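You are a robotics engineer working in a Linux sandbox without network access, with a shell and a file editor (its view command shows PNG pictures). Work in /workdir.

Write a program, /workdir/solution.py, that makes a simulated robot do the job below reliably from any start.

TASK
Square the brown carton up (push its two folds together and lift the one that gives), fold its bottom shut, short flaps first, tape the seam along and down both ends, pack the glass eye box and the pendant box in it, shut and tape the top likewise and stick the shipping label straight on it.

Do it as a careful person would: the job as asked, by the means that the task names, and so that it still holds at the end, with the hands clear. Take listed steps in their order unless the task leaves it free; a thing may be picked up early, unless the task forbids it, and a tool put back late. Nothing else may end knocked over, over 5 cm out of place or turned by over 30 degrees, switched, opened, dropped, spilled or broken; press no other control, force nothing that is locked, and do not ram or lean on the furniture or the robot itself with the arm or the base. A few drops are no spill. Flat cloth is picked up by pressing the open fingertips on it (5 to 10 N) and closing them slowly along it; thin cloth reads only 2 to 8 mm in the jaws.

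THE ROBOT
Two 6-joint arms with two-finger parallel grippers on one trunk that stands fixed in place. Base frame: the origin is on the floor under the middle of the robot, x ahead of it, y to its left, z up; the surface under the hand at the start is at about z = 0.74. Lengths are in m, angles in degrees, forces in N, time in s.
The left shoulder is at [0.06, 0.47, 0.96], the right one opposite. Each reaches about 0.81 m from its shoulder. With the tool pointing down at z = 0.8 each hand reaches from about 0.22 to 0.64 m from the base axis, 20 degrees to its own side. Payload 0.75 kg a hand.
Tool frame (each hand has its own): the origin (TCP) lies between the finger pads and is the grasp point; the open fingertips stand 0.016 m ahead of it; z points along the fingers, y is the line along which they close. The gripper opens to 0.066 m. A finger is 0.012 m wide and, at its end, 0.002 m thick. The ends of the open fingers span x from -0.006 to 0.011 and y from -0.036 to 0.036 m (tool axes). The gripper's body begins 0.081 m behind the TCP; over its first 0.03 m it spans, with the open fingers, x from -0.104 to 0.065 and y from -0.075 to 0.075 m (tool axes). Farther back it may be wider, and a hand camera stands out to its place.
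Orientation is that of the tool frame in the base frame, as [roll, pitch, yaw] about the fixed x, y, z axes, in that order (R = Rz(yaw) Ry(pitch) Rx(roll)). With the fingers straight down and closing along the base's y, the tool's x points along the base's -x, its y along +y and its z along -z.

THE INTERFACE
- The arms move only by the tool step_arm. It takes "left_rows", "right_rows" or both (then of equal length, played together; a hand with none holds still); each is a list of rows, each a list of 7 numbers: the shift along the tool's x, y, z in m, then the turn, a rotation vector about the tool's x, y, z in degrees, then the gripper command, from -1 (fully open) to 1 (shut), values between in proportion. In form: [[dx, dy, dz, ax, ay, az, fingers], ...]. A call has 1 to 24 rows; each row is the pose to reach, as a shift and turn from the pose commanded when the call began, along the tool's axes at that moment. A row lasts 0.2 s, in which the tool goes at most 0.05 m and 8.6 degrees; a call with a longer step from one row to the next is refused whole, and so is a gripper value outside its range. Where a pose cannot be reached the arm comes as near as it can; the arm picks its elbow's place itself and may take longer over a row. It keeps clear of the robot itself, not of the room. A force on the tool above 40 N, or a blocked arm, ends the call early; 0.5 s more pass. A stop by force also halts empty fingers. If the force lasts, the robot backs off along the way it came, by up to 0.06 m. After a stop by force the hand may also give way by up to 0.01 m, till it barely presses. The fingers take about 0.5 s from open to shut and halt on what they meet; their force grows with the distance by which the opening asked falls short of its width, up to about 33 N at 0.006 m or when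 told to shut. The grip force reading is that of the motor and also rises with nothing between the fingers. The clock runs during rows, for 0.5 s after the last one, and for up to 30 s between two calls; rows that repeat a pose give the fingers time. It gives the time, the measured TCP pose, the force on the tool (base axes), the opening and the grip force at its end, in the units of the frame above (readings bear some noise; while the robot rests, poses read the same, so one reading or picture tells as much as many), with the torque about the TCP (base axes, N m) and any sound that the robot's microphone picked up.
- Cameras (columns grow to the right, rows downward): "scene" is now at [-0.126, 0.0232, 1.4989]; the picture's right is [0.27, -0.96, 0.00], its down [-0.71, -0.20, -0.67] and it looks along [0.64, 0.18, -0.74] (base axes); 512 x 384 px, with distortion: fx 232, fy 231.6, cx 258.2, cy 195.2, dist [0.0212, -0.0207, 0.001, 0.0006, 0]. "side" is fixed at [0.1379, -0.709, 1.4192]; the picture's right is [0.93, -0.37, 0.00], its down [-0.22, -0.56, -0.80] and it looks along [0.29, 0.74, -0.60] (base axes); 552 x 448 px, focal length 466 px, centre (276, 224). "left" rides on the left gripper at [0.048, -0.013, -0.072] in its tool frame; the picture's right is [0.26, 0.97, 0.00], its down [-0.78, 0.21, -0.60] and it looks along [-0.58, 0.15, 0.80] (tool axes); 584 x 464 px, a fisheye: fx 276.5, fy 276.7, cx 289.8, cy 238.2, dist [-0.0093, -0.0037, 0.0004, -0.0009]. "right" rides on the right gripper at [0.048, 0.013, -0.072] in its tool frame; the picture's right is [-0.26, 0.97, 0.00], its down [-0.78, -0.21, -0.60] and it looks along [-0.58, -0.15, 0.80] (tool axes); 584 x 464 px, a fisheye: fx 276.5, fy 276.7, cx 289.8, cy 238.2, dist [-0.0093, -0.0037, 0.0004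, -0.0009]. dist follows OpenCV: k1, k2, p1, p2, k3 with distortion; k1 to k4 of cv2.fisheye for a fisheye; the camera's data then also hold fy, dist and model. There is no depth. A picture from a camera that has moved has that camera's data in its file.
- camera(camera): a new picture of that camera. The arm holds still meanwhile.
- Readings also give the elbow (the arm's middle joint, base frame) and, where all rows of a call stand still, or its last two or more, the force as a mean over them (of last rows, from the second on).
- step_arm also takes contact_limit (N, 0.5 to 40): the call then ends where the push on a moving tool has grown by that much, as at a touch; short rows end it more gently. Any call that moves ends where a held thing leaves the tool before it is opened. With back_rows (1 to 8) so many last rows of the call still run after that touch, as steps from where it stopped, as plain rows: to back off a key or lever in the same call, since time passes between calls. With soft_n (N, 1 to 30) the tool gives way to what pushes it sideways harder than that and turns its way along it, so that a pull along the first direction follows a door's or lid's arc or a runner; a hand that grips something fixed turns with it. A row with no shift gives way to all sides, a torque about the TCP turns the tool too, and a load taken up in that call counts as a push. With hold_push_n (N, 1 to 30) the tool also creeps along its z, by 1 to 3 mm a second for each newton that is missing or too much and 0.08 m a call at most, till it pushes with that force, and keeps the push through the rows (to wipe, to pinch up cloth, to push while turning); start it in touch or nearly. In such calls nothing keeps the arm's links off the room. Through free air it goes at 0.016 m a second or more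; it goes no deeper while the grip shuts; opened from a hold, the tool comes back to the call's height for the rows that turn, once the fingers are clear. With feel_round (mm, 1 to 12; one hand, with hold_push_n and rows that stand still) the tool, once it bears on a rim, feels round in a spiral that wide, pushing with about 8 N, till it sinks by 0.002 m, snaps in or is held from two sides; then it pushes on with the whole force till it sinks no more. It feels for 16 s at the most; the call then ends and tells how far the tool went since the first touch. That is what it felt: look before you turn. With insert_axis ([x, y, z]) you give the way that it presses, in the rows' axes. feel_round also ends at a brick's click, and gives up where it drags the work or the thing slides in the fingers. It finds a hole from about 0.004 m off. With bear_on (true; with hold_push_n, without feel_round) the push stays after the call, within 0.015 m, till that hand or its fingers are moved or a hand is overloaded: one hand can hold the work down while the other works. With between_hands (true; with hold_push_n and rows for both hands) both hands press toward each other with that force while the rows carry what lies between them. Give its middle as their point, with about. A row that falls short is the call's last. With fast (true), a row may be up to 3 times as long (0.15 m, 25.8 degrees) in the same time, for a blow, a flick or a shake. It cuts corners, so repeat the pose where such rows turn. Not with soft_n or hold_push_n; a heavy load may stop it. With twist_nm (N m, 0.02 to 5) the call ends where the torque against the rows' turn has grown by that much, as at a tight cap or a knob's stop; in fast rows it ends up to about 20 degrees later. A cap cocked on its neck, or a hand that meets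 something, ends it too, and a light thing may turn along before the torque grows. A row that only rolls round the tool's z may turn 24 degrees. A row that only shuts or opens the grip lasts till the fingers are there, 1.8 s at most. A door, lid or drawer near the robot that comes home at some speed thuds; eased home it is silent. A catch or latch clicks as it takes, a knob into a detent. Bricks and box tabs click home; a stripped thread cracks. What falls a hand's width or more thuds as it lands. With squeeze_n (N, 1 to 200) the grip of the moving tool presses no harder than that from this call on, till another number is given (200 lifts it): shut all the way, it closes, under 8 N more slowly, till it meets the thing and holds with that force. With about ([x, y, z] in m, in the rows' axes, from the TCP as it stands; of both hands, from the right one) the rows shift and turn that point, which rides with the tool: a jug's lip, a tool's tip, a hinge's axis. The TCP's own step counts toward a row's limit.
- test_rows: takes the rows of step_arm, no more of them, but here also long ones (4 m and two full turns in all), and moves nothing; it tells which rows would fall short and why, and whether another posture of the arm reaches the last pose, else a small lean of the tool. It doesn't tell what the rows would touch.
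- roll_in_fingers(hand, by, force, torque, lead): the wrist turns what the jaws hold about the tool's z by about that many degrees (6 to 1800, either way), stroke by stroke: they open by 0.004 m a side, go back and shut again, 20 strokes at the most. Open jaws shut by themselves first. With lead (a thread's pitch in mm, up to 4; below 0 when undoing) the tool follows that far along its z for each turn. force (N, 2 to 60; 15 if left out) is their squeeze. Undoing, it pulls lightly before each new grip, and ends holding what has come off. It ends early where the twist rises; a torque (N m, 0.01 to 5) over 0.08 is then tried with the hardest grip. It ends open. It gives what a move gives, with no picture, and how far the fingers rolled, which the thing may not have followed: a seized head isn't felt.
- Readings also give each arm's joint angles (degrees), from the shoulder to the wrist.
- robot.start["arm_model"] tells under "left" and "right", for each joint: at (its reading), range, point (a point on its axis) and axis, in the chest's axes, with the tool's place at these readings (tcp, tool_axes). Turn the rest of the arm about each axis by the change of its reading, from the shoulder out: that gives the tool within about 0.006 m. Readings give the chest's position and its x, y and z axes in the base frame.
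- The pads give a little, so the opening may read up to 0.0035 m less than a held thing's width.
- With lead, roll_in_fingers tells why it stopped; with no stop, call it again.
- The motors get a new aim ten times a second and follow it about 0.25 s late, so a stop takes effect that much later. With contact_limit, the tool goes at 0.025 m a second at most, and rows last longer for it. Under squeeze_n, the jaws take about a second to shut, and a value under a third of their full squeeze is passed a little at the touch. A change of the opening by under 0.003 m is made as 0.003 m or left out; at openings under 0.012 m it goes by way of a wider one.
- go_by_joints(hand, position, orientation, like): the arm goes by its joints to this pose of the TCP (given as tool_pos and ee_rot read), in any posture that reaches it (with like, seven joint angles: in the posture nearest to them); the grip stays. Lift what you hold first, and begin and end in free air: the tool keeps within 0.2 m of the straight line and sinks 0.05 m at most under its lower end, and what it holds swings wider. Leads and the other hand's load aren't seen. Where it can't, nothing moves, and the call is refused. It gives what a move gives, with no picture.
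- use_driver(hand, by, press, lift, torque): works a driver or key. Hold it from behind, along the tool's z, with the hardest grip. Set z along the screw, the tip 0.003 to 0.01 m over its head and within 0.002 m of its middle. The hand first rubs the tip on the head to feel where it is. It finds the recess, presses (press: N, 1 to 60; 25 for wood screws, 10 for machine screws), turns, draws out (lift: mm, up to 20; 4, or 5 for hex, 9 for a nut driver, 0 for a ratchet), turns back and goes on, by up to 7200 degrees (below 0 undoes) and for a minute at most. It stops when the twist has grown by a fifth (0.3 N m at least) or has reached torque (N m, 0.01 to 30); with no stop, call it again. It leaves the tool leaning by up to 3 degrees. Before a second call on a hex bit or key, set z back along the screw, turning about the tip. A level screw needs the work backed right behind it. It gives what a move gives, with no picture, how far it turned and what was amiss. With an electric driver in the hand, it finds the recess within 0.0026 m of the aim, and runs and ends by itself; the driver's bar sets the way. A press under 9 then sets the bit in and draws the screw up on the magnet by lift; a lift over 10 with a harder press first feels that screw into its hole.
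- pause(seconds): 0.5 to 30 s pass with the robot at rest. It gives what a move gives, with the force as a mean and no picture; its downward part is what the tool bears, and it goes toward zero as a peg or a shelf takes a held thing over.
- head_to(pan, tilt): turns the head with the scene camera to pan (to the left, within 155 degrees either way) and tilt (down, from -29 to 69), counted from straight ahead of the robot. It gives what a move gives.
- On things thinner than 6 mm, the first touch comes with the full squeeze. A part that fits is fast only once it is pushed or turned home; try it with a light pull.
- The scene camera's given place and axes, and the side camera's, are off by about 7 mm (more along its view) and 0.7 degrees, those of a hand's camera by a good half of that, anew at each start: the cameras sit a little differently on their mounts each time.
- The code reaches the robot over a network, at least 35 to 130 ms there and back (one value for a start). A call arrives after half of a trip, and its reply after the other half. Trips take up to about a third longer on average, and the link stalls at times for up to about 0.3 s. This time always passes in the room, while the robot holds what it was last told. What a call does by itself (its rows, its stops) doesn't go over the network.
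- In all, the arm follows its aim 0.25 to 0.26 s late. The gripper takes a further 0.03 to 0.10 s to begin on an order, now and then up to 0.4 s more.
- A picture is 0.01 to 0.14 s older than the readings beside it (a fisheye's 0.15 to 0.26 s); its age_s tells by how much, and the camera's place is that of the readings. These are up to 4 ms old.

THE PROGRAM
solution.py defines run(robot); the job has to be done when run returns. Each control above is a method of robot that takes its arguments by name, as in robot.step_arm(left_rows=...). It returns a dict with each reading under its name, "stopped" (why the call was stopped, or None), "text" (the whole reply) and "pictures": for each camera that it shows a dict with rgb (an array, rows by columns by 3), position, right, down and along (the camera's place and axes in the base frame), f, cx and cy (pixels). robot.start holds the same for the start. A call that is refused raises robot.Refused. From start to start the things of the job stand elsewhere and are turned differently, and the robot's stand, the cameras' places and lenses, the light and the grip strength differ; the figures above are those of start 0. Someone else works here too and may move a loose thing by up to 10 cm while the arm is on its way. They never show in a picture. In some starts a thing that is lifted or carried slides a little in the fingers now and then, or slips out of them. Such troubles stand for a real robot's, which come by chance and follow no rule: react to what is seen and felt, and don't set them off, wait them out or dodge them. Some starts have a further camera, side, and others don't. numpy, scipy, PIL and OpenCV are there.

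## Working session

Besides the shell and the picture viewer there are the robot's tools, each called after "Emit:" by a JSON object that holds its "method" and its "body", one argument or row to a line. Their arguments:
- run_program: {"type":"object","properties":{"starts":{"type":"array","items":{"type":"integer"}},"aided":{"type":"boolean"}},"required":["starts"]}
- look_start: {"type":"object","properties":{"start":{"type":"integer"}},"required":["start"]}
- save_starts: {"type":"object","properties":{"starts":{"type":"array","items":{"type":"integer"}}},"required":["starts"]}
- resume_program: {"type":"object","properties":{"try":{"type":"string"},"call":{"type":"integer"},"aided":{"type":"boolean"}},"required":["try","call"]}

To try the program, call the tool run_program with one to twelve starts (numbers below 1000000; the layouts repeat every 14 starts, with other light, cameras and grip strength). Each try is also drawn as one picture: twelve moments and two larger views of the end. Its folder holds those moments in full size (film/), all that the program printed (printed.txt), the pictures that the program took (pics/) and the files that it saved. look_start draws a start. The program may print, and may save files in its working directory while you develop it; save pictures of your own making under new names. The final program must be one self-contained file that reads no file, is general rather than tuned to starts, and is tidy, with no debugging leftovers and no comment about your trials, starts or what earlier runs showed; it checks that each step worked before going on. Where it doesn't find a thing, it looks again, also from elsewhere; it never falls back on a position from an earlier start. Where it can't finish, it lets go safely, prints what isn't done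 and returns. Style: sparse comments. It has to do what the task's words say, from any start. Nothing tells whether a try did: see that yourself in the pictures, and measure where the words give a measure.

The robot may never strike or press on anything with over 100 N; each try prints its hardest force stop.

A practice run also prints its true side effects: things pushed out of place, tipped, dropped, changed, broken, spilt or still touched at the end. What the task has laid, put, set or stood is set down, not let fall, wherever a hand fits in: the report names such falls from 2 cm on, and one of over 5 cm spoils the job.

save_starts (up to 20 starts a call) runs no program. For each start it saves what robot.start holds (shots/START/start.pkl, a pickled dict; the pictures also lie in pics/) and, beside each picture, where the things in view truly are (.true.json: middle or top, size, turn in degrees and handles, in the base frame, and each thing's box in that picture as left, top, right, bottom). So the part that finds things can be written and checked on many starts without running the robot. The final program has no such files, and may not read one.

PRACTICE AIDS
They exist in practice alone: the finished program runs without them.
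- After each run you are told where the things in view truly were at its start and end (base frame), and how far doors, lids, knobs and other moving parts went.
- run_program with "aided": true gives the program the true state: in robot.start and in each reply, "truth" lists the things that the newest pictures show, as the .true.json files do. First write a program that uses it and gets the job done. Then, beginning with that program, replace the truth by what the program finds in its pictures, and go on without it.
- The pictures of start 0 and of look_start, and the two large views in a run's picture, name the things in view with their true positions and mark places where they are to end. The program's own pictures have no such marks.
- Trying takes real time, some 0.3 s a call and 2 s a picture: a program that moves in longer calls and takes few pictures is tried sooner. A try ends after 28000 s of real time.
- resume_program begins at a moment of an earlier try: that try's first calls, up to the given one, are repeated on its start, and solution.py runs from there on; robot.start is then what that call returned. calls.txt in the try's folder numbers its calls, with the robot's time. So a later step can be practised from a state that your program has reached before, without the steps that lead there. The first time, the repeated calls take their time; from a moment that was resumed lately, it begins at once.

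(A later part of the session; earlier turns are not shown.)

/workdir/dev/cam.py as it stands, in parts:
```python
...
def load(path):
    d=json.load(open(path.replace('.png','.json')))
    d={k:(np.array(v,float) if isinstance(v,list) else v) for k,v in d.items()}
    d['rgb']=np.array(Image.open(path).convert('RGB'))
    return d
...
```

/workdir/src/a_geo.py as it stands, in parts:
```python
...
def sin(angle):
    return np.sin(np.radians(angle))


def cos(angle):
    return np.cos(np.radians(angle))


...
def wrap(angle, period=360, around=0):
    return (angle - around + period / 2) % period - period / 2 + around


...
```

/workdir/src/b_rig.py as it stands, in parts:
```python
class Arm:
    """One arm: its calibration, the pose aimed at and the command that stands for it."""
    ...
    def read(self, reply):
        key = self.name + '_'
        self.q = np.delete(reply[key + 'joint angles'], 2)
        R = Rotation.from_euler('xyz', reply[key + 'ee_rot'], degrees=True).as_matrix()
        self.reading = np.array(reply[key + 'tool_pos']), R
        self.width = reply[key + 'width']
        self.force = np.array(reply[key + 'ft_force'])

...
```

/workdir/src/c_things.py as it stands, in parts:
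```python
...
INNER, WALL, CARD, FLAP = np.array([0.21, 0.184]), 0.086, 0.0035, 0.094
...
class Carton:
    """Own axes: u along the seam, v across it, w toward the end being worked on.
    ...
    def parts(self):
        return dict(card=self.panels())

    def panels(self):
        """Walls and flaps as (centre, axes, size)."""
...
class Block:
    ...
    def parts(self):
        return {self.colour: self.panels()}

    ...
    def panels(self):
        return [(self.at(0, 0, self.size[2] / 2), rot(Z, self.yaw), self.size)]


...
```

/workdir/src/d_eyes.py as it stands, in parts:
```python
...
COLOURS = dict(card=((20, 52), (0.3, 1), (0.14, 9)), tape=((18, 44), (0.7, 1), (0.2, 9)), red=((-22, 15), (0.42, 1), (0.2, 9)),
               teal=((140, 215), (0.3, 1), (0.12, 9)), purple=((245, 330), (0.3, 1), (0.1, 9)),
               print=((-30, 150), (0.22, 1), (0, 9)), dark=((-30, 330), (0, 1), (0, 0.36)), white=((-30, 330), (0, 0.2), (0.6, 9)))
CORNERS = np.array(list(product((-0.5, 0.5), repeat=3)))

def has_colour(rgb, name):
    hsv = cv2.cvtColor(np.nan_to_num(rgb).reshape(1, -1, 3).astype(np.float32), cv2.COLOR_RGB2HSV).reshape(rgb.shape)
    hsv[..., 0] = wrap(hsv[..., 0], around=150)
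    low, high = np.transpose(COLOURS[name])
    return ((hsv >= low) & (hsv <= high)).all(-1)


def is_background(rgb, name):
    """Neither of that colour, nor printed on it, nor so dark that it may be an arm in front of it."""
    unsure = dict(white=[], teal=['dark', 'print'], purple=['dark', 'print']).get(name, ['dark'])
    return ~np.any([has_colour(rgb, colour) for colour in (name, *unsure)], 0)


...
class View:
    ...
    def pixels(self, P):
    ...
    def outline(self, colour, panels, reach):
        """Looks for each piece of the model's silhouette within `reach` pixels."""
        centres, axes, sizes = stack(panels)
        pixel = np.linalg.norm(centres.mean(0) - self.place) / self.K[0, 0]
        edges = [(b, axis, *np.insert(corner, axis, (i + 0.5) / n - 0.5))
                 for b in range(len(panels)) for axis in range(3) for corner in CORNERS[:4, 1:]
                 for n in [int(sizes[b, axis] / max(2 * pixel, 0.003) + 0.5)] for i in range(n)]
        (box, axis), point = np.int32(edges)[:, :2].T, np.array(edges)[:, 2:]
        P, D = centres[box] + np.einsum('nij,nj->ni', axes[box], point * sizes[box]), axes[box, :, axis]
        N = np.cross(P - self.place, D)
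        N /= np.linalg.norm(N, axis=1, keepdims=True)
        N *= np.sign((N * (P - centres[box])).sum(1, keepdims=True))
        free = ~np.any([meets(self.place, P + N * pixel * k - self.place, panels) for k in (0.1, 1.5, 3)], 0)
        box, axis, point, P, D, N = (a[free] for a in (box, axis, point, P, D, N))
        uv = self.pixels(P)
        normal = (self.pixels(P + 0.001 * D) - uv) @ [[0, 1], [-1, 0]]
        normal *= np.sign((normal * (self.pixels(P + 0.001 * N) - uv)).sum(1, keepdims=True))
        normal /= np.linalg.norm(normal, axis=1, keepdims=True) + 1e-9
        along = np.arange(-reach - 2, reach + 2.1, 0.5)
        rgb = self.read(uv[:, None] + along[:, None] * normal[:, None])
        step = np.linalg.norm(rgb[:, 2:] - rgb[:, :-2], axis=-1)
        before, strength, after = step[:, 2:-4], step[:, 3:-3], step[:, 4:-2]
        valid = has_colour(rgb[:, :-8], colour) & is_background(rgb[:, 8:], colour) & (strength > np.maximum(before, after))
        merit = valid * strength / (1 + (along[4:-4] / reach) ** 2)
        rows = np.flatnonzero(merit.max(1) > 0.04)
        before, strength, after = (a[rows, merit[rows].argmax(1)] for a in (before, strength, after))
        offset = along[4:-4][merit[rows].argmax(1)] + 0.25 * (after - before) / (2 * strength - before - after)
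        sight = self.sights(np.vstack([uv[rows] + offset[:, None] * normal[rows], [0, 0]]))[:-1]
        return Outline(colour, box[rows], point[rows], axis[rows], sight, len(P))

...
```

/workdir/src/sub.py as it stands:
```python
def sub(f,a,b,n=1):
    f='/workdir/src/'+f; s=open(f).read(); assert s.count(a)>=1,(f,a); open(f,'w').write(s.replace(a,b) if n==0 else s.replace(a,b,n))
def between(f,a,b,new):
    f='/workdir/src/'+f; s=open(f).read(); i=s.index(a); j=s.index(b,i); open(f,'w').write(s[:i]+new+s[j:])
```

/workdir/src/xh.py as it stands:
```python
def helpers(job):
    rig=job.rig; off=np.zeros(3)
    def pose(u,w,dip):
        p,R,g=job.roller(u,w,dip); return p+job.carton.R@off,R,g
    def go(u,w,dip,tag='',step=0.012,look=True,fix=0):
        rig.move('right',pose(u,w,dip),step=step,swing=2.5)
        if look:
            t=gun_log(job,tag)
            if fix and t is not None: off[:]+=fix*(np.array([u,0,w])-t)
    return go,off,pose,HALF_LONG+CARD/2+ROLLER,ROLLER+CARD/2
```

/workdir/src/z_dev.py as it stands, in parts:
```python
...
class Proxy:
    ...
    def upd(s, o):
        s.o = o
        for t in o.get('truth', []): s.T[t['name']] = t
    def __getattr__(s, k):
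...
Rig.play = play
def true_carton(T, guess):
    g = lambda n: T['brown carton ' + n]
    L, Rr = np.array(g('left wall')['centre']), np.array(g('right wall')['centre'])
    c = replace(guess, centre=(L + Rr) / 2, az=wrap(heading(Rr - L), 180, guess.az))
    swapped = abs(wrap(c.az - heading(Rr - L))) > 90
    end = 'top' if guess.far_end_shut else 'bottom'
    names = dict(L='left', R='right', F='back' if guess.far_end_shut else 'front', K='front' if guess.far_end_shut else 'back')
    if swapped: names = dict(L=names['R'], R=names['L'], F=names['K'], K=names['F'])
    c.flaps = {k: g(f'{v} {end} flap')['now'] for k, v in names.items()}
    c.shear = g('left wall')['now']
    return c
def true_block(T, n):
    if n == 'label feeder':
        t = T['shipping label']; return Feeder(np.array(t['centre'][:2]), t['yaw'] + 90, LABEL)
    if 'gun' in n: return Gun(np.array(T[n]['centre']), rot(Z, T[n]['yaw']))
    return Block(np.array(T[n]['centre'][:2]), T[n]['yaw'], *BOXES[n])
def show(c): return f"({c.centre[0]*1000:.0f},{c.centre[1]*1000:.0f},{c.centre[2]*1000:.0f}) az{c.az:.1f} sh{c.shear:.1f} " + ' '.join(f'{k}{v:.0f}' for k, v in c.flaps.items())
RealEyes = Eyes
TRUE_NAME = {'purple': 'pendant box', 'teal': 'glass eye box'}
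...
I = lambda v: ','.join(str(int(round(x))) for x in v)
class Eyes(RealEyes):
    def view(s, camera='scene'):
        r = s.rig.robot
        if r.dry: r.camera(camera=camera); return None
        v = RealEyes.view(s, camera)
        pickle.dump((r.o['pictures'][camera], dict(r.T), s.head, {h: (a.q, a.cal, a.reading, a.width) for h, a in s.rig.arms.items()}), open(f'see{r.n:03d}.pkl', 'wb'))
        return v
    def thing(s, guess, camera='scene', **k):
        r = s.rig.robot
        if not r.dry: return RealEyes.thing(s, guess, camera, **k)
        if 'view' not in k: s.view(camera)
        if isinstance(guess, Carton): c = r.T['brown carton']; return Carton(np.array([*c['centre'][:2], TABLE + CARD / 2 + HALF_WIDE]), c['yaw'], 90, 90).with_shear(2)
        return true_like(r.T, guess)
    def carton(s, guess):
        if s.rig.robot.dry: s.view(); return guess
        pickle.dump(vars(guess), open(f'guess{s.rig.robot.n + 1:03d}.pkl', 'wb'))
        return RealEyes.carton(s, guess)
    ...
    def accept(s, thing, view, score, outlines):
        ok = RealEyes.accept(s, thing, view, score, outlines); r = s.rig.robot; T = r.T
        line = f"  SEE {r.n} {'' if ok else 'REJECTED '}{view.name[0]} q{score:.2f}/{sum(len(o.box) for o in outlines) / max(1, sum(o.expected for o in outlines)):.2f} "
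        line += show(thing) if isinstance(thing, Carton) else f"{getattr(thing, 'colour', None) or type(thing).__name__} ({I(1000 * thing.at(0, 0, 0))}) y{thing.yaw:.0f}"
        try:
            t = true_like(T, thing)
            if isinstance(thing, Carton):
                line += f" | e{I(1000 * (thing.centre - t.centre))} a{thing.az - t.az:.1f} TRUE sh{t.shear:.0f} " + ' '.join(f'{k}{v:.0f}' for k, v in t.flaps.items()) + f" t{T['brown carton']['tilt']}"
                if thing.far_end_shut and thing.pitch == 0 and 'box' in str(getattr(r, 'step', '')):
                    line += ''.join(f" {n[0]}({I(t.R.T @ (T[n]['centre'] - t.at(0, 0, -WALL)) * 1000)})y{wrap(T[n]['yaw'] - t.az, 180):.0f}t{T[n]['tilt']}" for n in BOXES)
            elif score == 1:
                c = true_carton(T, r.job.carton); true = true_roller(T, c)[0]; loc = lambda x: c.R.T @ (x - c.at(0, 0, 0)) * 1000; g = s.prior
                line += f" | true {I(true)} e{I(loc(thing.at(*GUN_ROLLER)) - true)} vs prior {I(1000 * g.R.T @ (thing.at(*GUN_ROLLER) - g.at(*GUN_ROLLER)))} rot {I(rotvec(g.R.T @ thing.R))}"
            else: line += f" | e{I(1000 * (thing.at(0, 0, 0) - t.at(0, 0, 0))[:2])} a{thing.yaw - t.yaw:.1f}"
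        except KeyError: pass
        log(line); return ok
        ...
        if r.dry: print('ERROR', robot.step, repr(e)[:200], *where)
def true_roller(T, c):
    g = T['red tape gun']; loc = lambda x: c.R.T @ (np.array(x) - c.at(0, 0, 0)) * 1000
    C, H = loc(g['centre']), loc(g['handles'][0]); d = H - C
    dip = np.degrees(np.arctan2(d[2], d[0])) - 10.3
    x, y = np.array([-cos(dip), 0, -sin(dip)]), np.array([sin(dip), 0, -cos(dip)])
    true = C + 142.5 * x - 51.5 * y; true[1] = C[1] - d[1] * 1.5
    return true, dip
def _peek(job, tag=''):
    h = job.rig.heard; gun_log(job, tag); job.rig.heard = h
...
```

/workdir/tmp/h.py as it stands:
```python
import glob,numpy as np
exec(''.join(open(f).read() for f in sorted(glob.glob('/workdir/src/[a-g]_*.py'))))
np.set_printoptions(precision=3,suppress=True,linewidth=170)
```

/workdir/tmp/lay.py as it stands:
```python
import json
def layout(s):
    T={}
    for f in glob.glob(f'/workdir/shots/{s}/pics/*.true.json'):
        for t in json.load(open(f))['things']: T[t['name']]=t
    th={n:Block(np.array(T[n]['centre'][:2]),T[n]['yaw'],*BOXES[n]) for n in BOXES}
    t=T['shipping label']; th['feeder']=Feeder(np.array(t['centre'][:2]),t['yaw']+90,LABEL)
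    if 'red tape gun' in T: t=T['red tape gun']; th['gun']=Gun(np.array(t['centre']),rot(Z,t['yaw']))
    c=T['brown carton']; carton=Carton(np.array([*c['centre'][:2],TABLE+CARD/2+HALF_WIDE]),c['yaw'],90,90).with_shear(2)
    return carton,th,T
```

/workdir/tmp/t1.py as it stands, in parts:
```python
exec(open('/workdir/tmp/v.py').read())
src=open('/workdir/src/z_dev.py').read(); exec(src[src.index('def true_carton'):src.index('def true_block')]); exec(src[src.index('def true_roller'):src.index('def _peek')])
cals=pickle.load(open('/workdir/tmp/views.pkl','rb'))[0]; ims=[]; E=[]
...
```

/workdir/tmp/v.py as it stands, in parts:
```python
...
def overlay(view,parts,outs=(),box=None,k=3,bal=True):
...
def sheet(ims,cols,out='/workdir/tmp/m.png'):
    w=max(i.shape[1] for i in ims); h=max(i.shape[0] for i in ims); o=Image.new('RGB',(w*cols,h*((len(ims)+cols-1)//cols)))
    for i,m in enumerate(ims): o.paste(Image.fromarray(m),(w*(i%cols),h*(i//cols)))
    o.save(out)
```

```bash
cd /workdir; for s in 0 1; do RUN=runs/095_start$s W=150 ./lg "Gun \(|GUN.*(press|top)|purple|teal|Feeder|snap.*rip" | cut -c1-135; done
```

```text
runs/095_start0
  SEE 60 s q0.74/0.89 Gun (480,-424,769) y10 | e6,2 a0.4
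  SEE 60 s q0.72/0.83 Feeder (512,181,740) y1 | e2,1 a0.8
  SEE 60 s q0.72/0.88 purple (406,207,740) y-85 | e4,1 a1.2
  SEE 60 s q0.74/0.86 teal (300,157,740) y-52 | e3,1 a-0.3
  SEE 191 r q0.76/0.54 Gun (478,-427,769) y11 | e4,-1 a0.5
  SEE 203 s q1.00/0.58 Gun (515,-203,1090) y145 | true 93,0,47 e-7,-5,2 vs prior 3,-3,6 rot 2,-1,-1
  GUN 209 press true 120,5,-41 dip41 | model 116,4,-33 | cmd 91,9,-14 | j1 -2.0 F9,4,-4 w21.6 c390,-80 az-46 F90 K90 rip
  GUN 215 top true 28,7,13 dip73 | model 23,5,13 | cmd 24,5,12 | j1 -0.4 F2,4,2 w21.6 c390,-80 az-46 F90 K90 rip, rip
  SEE 264 r q0.76/0.50 Gun (481,-428,769) y11 | e7,1 a1.3
  SEE 276 s q1.00/0.56 Gun (508,-196,1095) y145 | true 94,1,53 e-7,-6,1 vs prior 1,-3,5 rot 2,0,-1
  GUN 282 press true 120,8,-43 dip41 | model 115,4,-34 | cmd 92,8,-14 | j1 -1.7 F10,6,-5 w21.6 c378,-76 az-43 F90 K90 rip
  GUN 288 top true 27,9,13 dip73 | model 22,4,13 | cmd 25,3,9 | j1 -0.4 F3,4,2 w21.6 c378,-75 az-43 F90 K90 rip, rip
  SEE 357 l q0.75/0.44 teal (297,158,740) y-52 | e0,2 a0.5
  SEE 382 l q0.63/0.50 purple (403,208,740) y-85 | e1,2 a0.8
  SEE 478 r q0.79/0.51 Gun (481,-427,769) y12 | e6,3 a1.3
  SEE 491 s q1.00/0.59 Gun (514,-213,1002) y142 | true 93,-12,51 e2,2,-3 vs prior 2,6,9 rot 1,-1,1
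  GUN 497 press true 119,-2,-33 dip41 | model 119,1,-33 | cmd 94,8,-17 | j1 -2.1 F9,5,-6 w21.6 c396,-79 az-47 F90 K90 rip
  GUN 503 top true 22,5,12 dip75 | model 22,8,10 | cmd 26,7,10 | j1 -0.1 F2,4,1 w21.6 c396,-79 az-47 F90 K90 rip, rip
  SEE 553 r q0.76/0.50 Gun (483,-428,769) y12 | e6,1 a-0.2
  SEE 567 s q1.00/0.55 Gun (503,-205,1000) y143 | true 94,-9,48 e0,1,-2 vs prior 3,6,5 rot 1,0,1
  GUN 573 press true 120,-1,-35 dip41 | model 120,2,-34 | cmd 93,8,-16 | j1 -2.3 F10,4,-6 w21.6 c380,-78 az-45 F90 K90 rip
  GUN 579 top true 21,4,14 dip74 | model 24,7,10 | cmd 26,8,10 | j1 -0.1 F2,5,0 w21.6 c380,-78 az-44 F90 K90 rip, rip
  SEE 595 s q0.69/0.77 Feeder (513,181,740) y1 | e3,1 a0.9
runs/095_start1
  SEE 60 s q0.71/0.88 Gun (585,-387,769) y-1 | e5,-3 a0.3
  SEE 60 s q0.75/0.90 Feeder (579,171,740) y16 | e0,-4 a0.0
  SEE 60 s q0.69/0.88 purple (423,267,740) y-89 | e0,-4 a-1.2
  SEE 60 s q0.77/0.89 teal (314,252,740) y-73 | e1,-5 a0.4
  SEE 191 r q0.78/0.45 Gun (580,-389,769) y-1 | e0,-5 a-0.3
  SEE 203 s q1.00/0.57 Gun (521,-192,1090) y149 | true 77,98,47 e7,-33,1 vs prior 4,-2,-1 rot 3,-1,0
  GUN 209 press true 105,100,-43 dip43 | model 111,78,-33 | cmd 87,77,-13 | j1 -2.0 F7,8,-5 w21.7 c359,-88 az-65 F90 K90 rip
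  GUN 215 top true 15,73,12 dip74 | model 21,48,12 | cmd 23,50,13 | j1 -0.2 F-1,2,0 w21.7 c359,-88 az-65 F90 K90 rip, rip
  SEE 267 r q0.76/0.42 Gun (584,-387,769) y-1 | e1,-5 a-0.1
  SEE 278 s q1.00/0.51 Gun (515,-187,1092) y140 | true 90,12,50 e0,-6,-1 vs prior 2,1,-10 rot 2,1,0
  GUN 284 press true 120,3,-39 dip42 | model 117,-2,-33 | cmd 94,4,-13 | j1 -1.9 F11,4,-5 w22.0 c381,-72 az-43 F90 K90 rip
  GUN 290 top true 23,4,14 dip74 | model 25,-2,12 | cmd 27,-1,13 | j1 -0.1 F3,4,2 w21.7 c380,-71 az-43 F90 K90 rip, rip
  SEE 359 l q0.66/0.44 teal (314,257,740) y-72 | e1,0 a1.2
  SEE 385 l q0.66/0.39 purple (427,272,740) y-88 | e4,1 a-0.1
```

```bash
cd /workdir; awk '/STEP 5/,/STEP 9/' runs/095_start1/log.txt | grep -E "SEE|STEP|ERR| l\(.* r\(" | cut -c1-150; awk '/STEP 9/,/STEP 13/' runs/095_start1/log.txt | grep -E "SEE|STEP|ERR" | cut -c1-150
```

```text
STEP 5 fold_long_flaps
  SEE 155 s q0.70/0.81 (399,-67,877) az-82.9 sh88.3 L90 R95 F39 K-2 | e7,1,1 a3.1 TRUE sh89 L94 R94 F38 K-4 t90
  SEE 159 s q0.63/0.60 (399,-67,877) az-82.9 sh88.5 L90 R95 F90 K-2 | e6,1,1 a3.4 TRUE sh89 L94 R94 F90 K-3 t90
  SEE 168 s q0.91/0.68 (399,-69,877) az-83.4 sh88.4 L90 R95 F90 K26 | e5,0,1 a3.7 TRUE sh89 L90 R90 F90 K25 t90
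  SEE 172 s q0.91/0.75 (401,-69,877) az-83.7 sh88.7 L90 R95 F90 K90 | e6,0,1 a3.6 TRUE sh89 L90 R90 F90 K90 t90
  SEE 176 s q0.89/0.70 (401,-70,877) az-83.7 sh88.5 L90 R95 F90 K90 | e7,0,1 a3.4 TRUE sh89 L90 R90 F90 K88 t90
STEP 6 to_tape_spot
184 342s l(324,-29,927) e16,7,11 r2 F0,9,7 w65.7 r(361,-193,913) e-1,-1,0 r0 F-4,-3,0 w65.7  
  SEE 185 s q0.74/0.54 (392,-75,877) az-43.7 sh87.6 L90 R95 F90 K90 | e33,12,1 a21.7 TRUE sh89 L90 R90 F90 K90 t90
186 344s l(340,-21,926) e0,-1,11 r1 F-4,8,8 w66.1 r(352,-204,913) e-1,-1,-1 r0 F4,3,0 w65.7  
  SEE 188 s q0.76/0.60 (388,-77,877) az-40.3 sh87.5 L90 R95 F90 K90 | e30,11,1 a25.1 TRUE sh88 L90 R90 F90 K90 t90
STEP 7 take_gun
  SEE 191 r q0.78/0.45 Gun (580,-389,769) y-1 | e0,-5 a-0.3
STEP 8 bring_gun
  SEE 202 s q0.78/0.68 (392,-75,877) az-43.3 sh87.1 L90 R95 F90 K90 | e34,12,1 a22.1 TRUE sh88 L90 R90 F90 K90 t90
  SEE 203 s q1.00/0.57 Gun (521,-192,1090) y149 | true 77,98,47 e7,-33,1 vs prior 4,-2,-1 rot 3,-1,0
STEP 9 lay_tape
STEP 9 lay_tape
STEP 10 put_gun_back
STEP 11 half_turn
  SEE 239 s q0.95/0.93 (384,-77,877) az-81.2 sh86.7 L90 R95 F90 K90 | e1,-4,1 a-0.3 TRUE sh88 L90 R90 F90 K90 t90
  SEE 248 s q0.93/0.89 (384,-76,877) az-172.8 sh89.7 L90 R95 F90 K90 | e0,-2,1 a-0.3 TRUE sh88 L90 R90 F90 K90 t90
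  SEE 256 s q0.96/0.82 (382,-74,877) az-222.5 sh87.5 L90 R95 F90 K90 | e1,-2,1 a0.6 TRUE sh88 L90 R90 F90 K90 t90
  SEE 261 s q0.83/0.67 (380,-75,877) az-41.1 sh87.3 L90 R95 F90 K90 | e-1,-3,1 a2.0 TRUE sh88 L90 R90 F90 K90 t90
STEP 12 take_gun
  SEE 267 r q0.76/0.42 Gun (584,-387,769) y-1 | e1,-5 a-0.1
STEP 13 bring_gun
```

```bash
cd /workdir; cat >> tmp/v.py <<'E'
class FakeRig:
    def __init__(s,p): s.arms={}; s.robot=s; s.p=p
    def camera(s,camera): return {'pictures':{camera:s.p}}
def replay(run,n):
    p,T,head,arms=pickle.load(open(f'/workdir/runs/{run}/see{n:03d}.pkl','rb')); rig=FakeRig(p); e=Eyes(rig); e.head=head
    for h,(q,cal,reading,w) in arms.items(): a=rig.arms[h]=Arm(h); a.q,a.cal,a.reading,a.width=q,cal,reading,w
    acc=e.accept
    def accept(thing,view,score,outs): e.last=(thing,view,score,outs); return acc(thing,view,score,outs)
    e.accept=accept
    f=f'/workdir/runs/{run}/guess{n:03d}.pkl'
    return e,T,(Carton(**pickle.load(open(f,'rb'))) if glob.glob(f) else None)
_s=open('/workdir/src/z_dev.py').read(); exec(_s[_s.index('def true_carton'):_s.index('RealEyes')]); exec(_s[_s.index('def true_roller'):_s.index('def _peek')])
def wire(im,view,thing,box,k,col=(255,255,0)):
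    for c,a,s in thing.panels():
        uv=(view.pixels(c+CORNERS*s@np.array(a).T)-box[:2]+0.5)*k
        cv2.polylines(im,[cv2.convexHull(np.int32(uv))],True,col,1)
    return im
E
cat > tmp/t2.py <<'E'
exec(open('/workdir/tmp/v.py').read())
ims=[]
for n in (159,176,185):
    e,T,g=replay('095_start1',n); e.carton(g); c,v,sc,o=e.last; t=true_carton(T,g); print(show(g),'|',show(c),'|',show(t),T['brown carton'])
    b=np.array([205,100,365,260]); ims.append(overlay(v,c.parts(),o,box=b,k=3))
sheet(ims,3)
E
python3 tmp/t2.py | cut -c1-330
```

```text
(399,-67,877) az-82.9 sh88.3 L90 R95 F90 K-2 | (399,-67,877) az-82.9 sh88.5 L90 R95 F90 K-2 | (393,-68,876) az-86.3 sh89.1 L94 R94 F90 K-3 {'name': 'brown carton', 'centre': [0.305, -0.075, 0.876], 'size': [0.21, 0.086, 0.004], 'yaw': -83.0, 'tilt': 90, 'foot_top_z': [0.833, 0.919]}
(401,-69,877) az-83.7 sh88.7 L90 R95 F90 K90 | (401,-70,877) az-83.7 sh88.5 L90 R95 F90 K90 | (394,-69,876) az-87.1 sh88.8 L90 R90 F90 K88 {'name': 'brown carton', 'centre': [0.307, -0.076, 0.876], 'size': [0.21, 0.086, 0.004], 'yaw': -84.0, 'tilt': 90, 'foot_top_z': [0.833, 0.919]}
(385,-75,877) az-45.0 sh88.5 L90 R95 F90 K90 | (392,-75,877) az-43.7 sh87.6 L90 R95 F90 K90 | (359,-87,876) az-65.5 sh88.6 L90 R90 F90 K90 {'name': 'brown carton', 'centre': [0.325, -0.137, 0.876], 'size': [0.21, 0.086, 0.004], 'yaw': -45.0, 'tilt': 90, 'foot_top_z': [0.833, 0.919]}
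```

View /workdir/tmp/m.png

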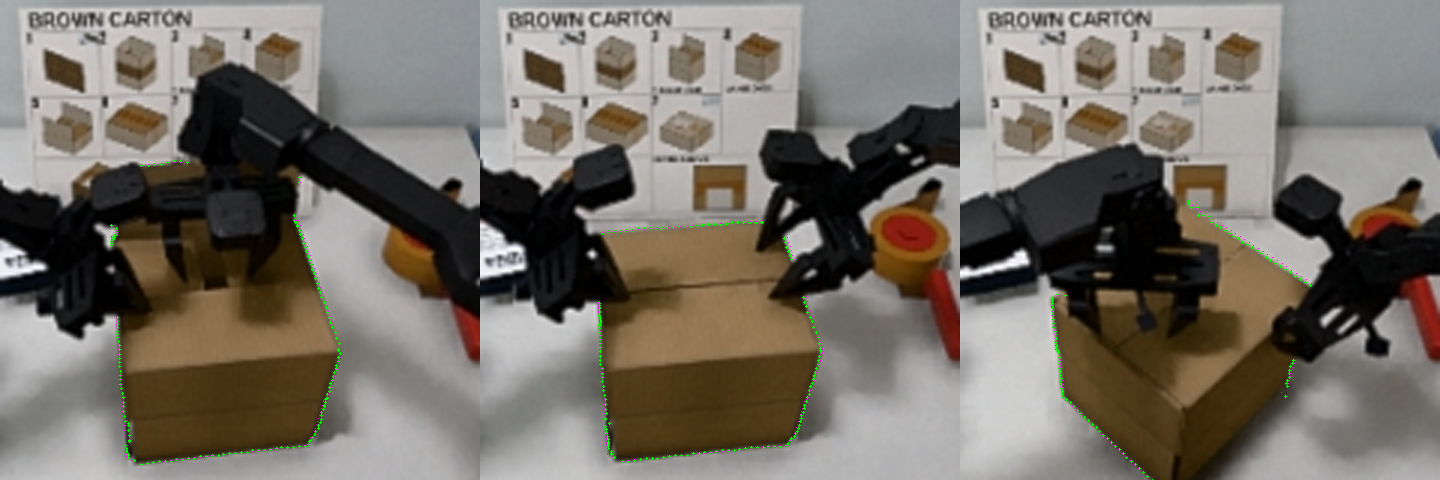

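```bash
cd /workdir/src; python3 - <<'E'
from sub import *
between('z_dev.py',"def true_carton(T, guess):","def true_block",'''def true_carton(T, guess):
    g = lambda n: T.get('brown carton ' + n, {'now': np.nan})
    t = T['brown carton']; az = wrap(t['yaw'], 180, guess.az); swapped = abs(wrap(az - t['yaw'])) > 90
    walls = sorted((g(n + ' wall') for n in ('left', 'right', 'back')), key=lambda w: -w.get('n', -1))
    shear = walls[0]['now'] if 'back' not in walls[0].get('name', '') else 180 - walls[0]['now']
    options = [replace(guess, az=az, shear=sh, centre=np.array(t['centre']) + k * replace(guess, az=az).R @ (0.092 * np.array([cos(sh), sin(sh), 0]) + Y * CARD / 2))
               for k in (1, -1) for sh in [shear if guess.pitch or (k == 1) != swapped else 180 - shear]]
    c = min(options, key=lambda c: np.linalg.norm(c.centre - guess.centre))
    end = 'top' if guess.far_end_shut else 'bottom'; front_near = c is options[0]
    names = dict(L='right' if swapped else 'left', R='left' if swapped else 'right', F='front' if front_near else 'back', K='back' if front_near else 'front')
    c.flaps = {k: f['now'] if f.get('n', 0) >= t.get('n', 0) else np.nan for k, v in names.items() for f in [g(f'{v} {end} flap')]}
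    c.fresh = t.get('n', 0) >= max(x.get('n', 0) for x in T.values())
    return c
''')
sub('z_dev.py',"for t in o.get('truth', []): s.T[t['name']] = t","for t in o.get('truth', []) if o.get('pictures') else []: s.T[t['name']] = dict(t, n=s.n)")
sub('z_dev.py',"""line += f" | e{I(1000 * (thing.centre - t.centre))}""","""line += f" |{' ' if t.fresh else ' STALE '}e{I(1000 * (thing.centre - t.centre))}""")
between('d_eyes.py',"def has_colour","def is_background",'''def hsv(rgb):
    out = cv2.cvtColor(rgb.reshape(1, -1, 3).astype(np.float32), cv2.COLOR_RGB2HSV).reshape(rgb.shape)
    out[..., 0] = wrap(out[..., 0], around=150)
    return out


def has_colour(rgb, name):
    low, high = np.transpose(COLOURS[name])
    return ((hsv(rgb) >= low) & (hsv(rgb) <= high)).all(-1)


''')
sub('d_eyes.py',"""        valid = has_colour(rgb[:, :-8], colour) & is_background(rgb[:, 8:], colour) & (strength > np.maximum(before, after))
""","""        inside, outside = rgb[:, :-8], rgb[:, 8:]
        change = hsv(outside) - hsv(inside)
        shaded_table = (change[..., 1] < -PALE) & (change[..., 2] > -0.03)
        valid = has_colour(inside, colour) & (is_background(outside, colour) | shaded_table) & (strength > np.maximum(before, after))
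""")
E
cat > ../tmp/t1.py <<'E'
exec(open('/workdir/tmp/v.py').read())
import sys
for PALE in (9,0.25,0.15):
  E=[];S=[]
  for run in ('095_start0','095_start1'):
    for f in sorted(glob.glob(f'/workdir/runs/{run}/guess*.pkl')):
        n=int(f[-7:-4]); e,T,g=replay(run,n); e.carton(g); c,v,sc,o=e.last; t=true_carton(T,g)
        d=(c.centre-t.centre)*1000-{'0':[3.5,1,0],'1':[0.5,-4,0]}[run[-1]]; E.append([*d[:2],c.az-t.az,c.shear-t.shear]); S.append(len(o[0].box)/o[0].expected)
        if PALE==0.25 and (np.abs(d[:2]).max()>4 or abs(c.az-t.az)>2): print(run,n,np.round(E[-1],1),show(c))
  E=np.array(E); print(PALE,np.median(E,0),np.percentile(np.abs(E),90,axis=0),np.mean(S))
E
python3 ../tmp/t1.py | cut -c1-170
```

```text
9 [-0.176  0.437  0.302 -0.518] [2.65  1.981 1.823 1.659] 0.7539050957495325
095_start0 188 [-4.8  0.   3.7 -1.2] (389,-80,877) az-42.3 sh87.3 L90 R95 F90 K90
095_start0 202 [-2.6  0.8  2.3 -1. ] (391,-79,877) az-43.7 sh87.3 L90 R95 F90 K90
095_start0 275 [-6.  -1.5  3.1 -1. ] (377,-76,877) az-39.9 sh87.4 L90 R95 F90 K90
095_start0 312 [  0.7  -0.4 -38.4  -0. ] (383,-75,877) az-81.4 sh88.4 L90 R95 F90 K90
095_start0 320 [ -1.    1.3 -46.6  -0.1] (382,-73,877) az-89.6 sh88.3 L90 R95 F90 K90
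095_start0 341 [2.4 6.2 0.2 3.1] (418,-75,834) az-88.8 sh91.5 L0 R-1 F-3 K0
095_start1 188 [-4.4 -0.1  4.4 -1.1] (389,-76,877) az-40.6 sh87.4 L90 R95 F90 K90
095_start1 261 [-3.4 -1.   2.5 -0.9] (378,-76,877) az-40.5 sh87.5 L90 R95 F90 K90
095_start1 277 [-5.1 -0.8  3.5 -0.9] (376,-77,877) az-39.5 sh87.4 L90 R95 F90 K90
095_start1 343 [2.4 7.3 1.1 3.6] (423,-74,834) az-88.9 sh91.9 L-1 R-0 F1 K0
0.25 [-0.115  0.612  0.331 -0.526] [2.593 1.992 1.786 1.524] 0.7815068099969152
0.15 [-0.107  0.61   0.331 -0.526] [2.473 1.992 1.786 1.525] 0.7826915870213708
```

```bash
cd /workdir; sed -i 's/< -PALE/< -0.2/' src/d_eyes.py; cat > tmp/t2.py <<'E'
exec(open('/workdir/tmp/v.py').read())
ims=[]
for run,n,b in (('095_start1',188,[215,160,345,290]),('095_start0',275,[215,160,345,290]),('095_start1',343,[220,130,350,260])):
    e,T,g=replay(run,n); e.carton(g); c,v,sc,o=e.last; t=true_carton(T,g); t.flaps=c.flaps; t.centre=t.centre+np.array({'0':[3.5,1,0],'1':[0.5,-4,0]}[run[-1]])/1000
    b=np.array(b); im=overlay(v,c.parts(),o,box=b,k=4); ims.append(wire(im,v,t,b,4))
sheet(ims,3)
E
python3 tmp/t2.py | cut -c1-330
```

```text
(no output)
```

View /workdir/tmp/m.png

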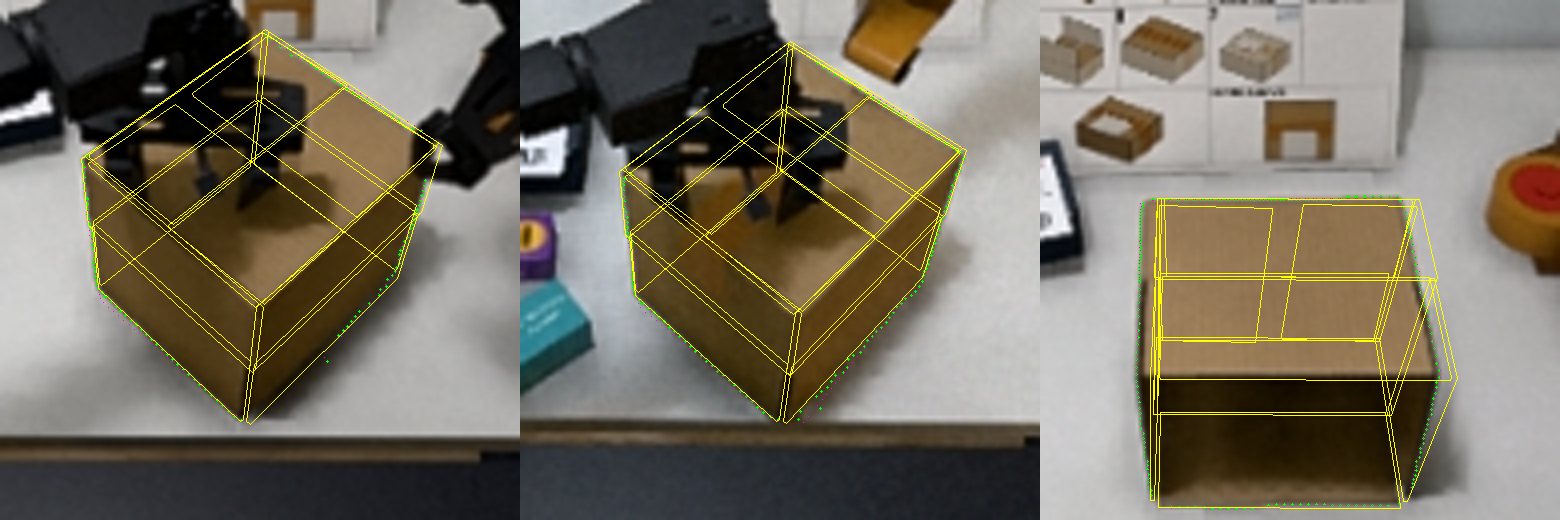

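```bash
cd /workdir; ls; wc -l src/*.py; cat src/mk.py; cat lg
```

```text
dev
lg
pics
runs
shots
solution.py
src
start0
tmp
  158 src/a_geo.py
  208 src/b_rig.py
  166 src/c_things.py
  263 src/d_eyes.py
   61 src/dry.py
  633 src/e_job.py
   12 src/mk.py
    4 src/sub.py
   17 src/x1.py
   10 src/xh.py
  157 src/z_dev.py
 1689 total
#!/usr/bin/env python3
# mk.py key=value ... : dev build into solution.py (start=, state=run/afterN.pkl, first=, last=, extra=file, truth=0, dry=0,1,..)
import sys,os,glob
cfg={}
for a in sys.argv[1:]:
    k,v=a.split('='); cfg[k]=int(v) if v.lstrip('-').isdigit() else v
src=''.join(open(f).read() for f in sorted(glob.glob('/workdir/src/[a-g]_*.py')))
src+=f'\nCFG={cfg!r}\n'+open('/workdir/src/z_dev.py').read()
if 'extra' in cfg: src+=open('/workdir/src/xh.py').read()+open('/workdir/src/'+cfg['extra']).read()
open(cfg.get('out','/workdir/solution.py'),'w').write(src)
if 'dry' in cfg:
    for s in (range(14) if cfg['dry']=='all' else str(cfg['dry']).split(',')): os.system(f"python3 /workdir/src/dry.py {s} {cfg.get('out','/workdir/solution.py')}")
#!/bin/bash
# lg [pattern] : newest run's log
d=${RUN:-$(ls -dt /workdir/runs/*/ | head -1)}; echo $d; grep -E "${1:-.}" $d/log.txt | cut -c1-${W:-150} | tail -${N:-200}
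```

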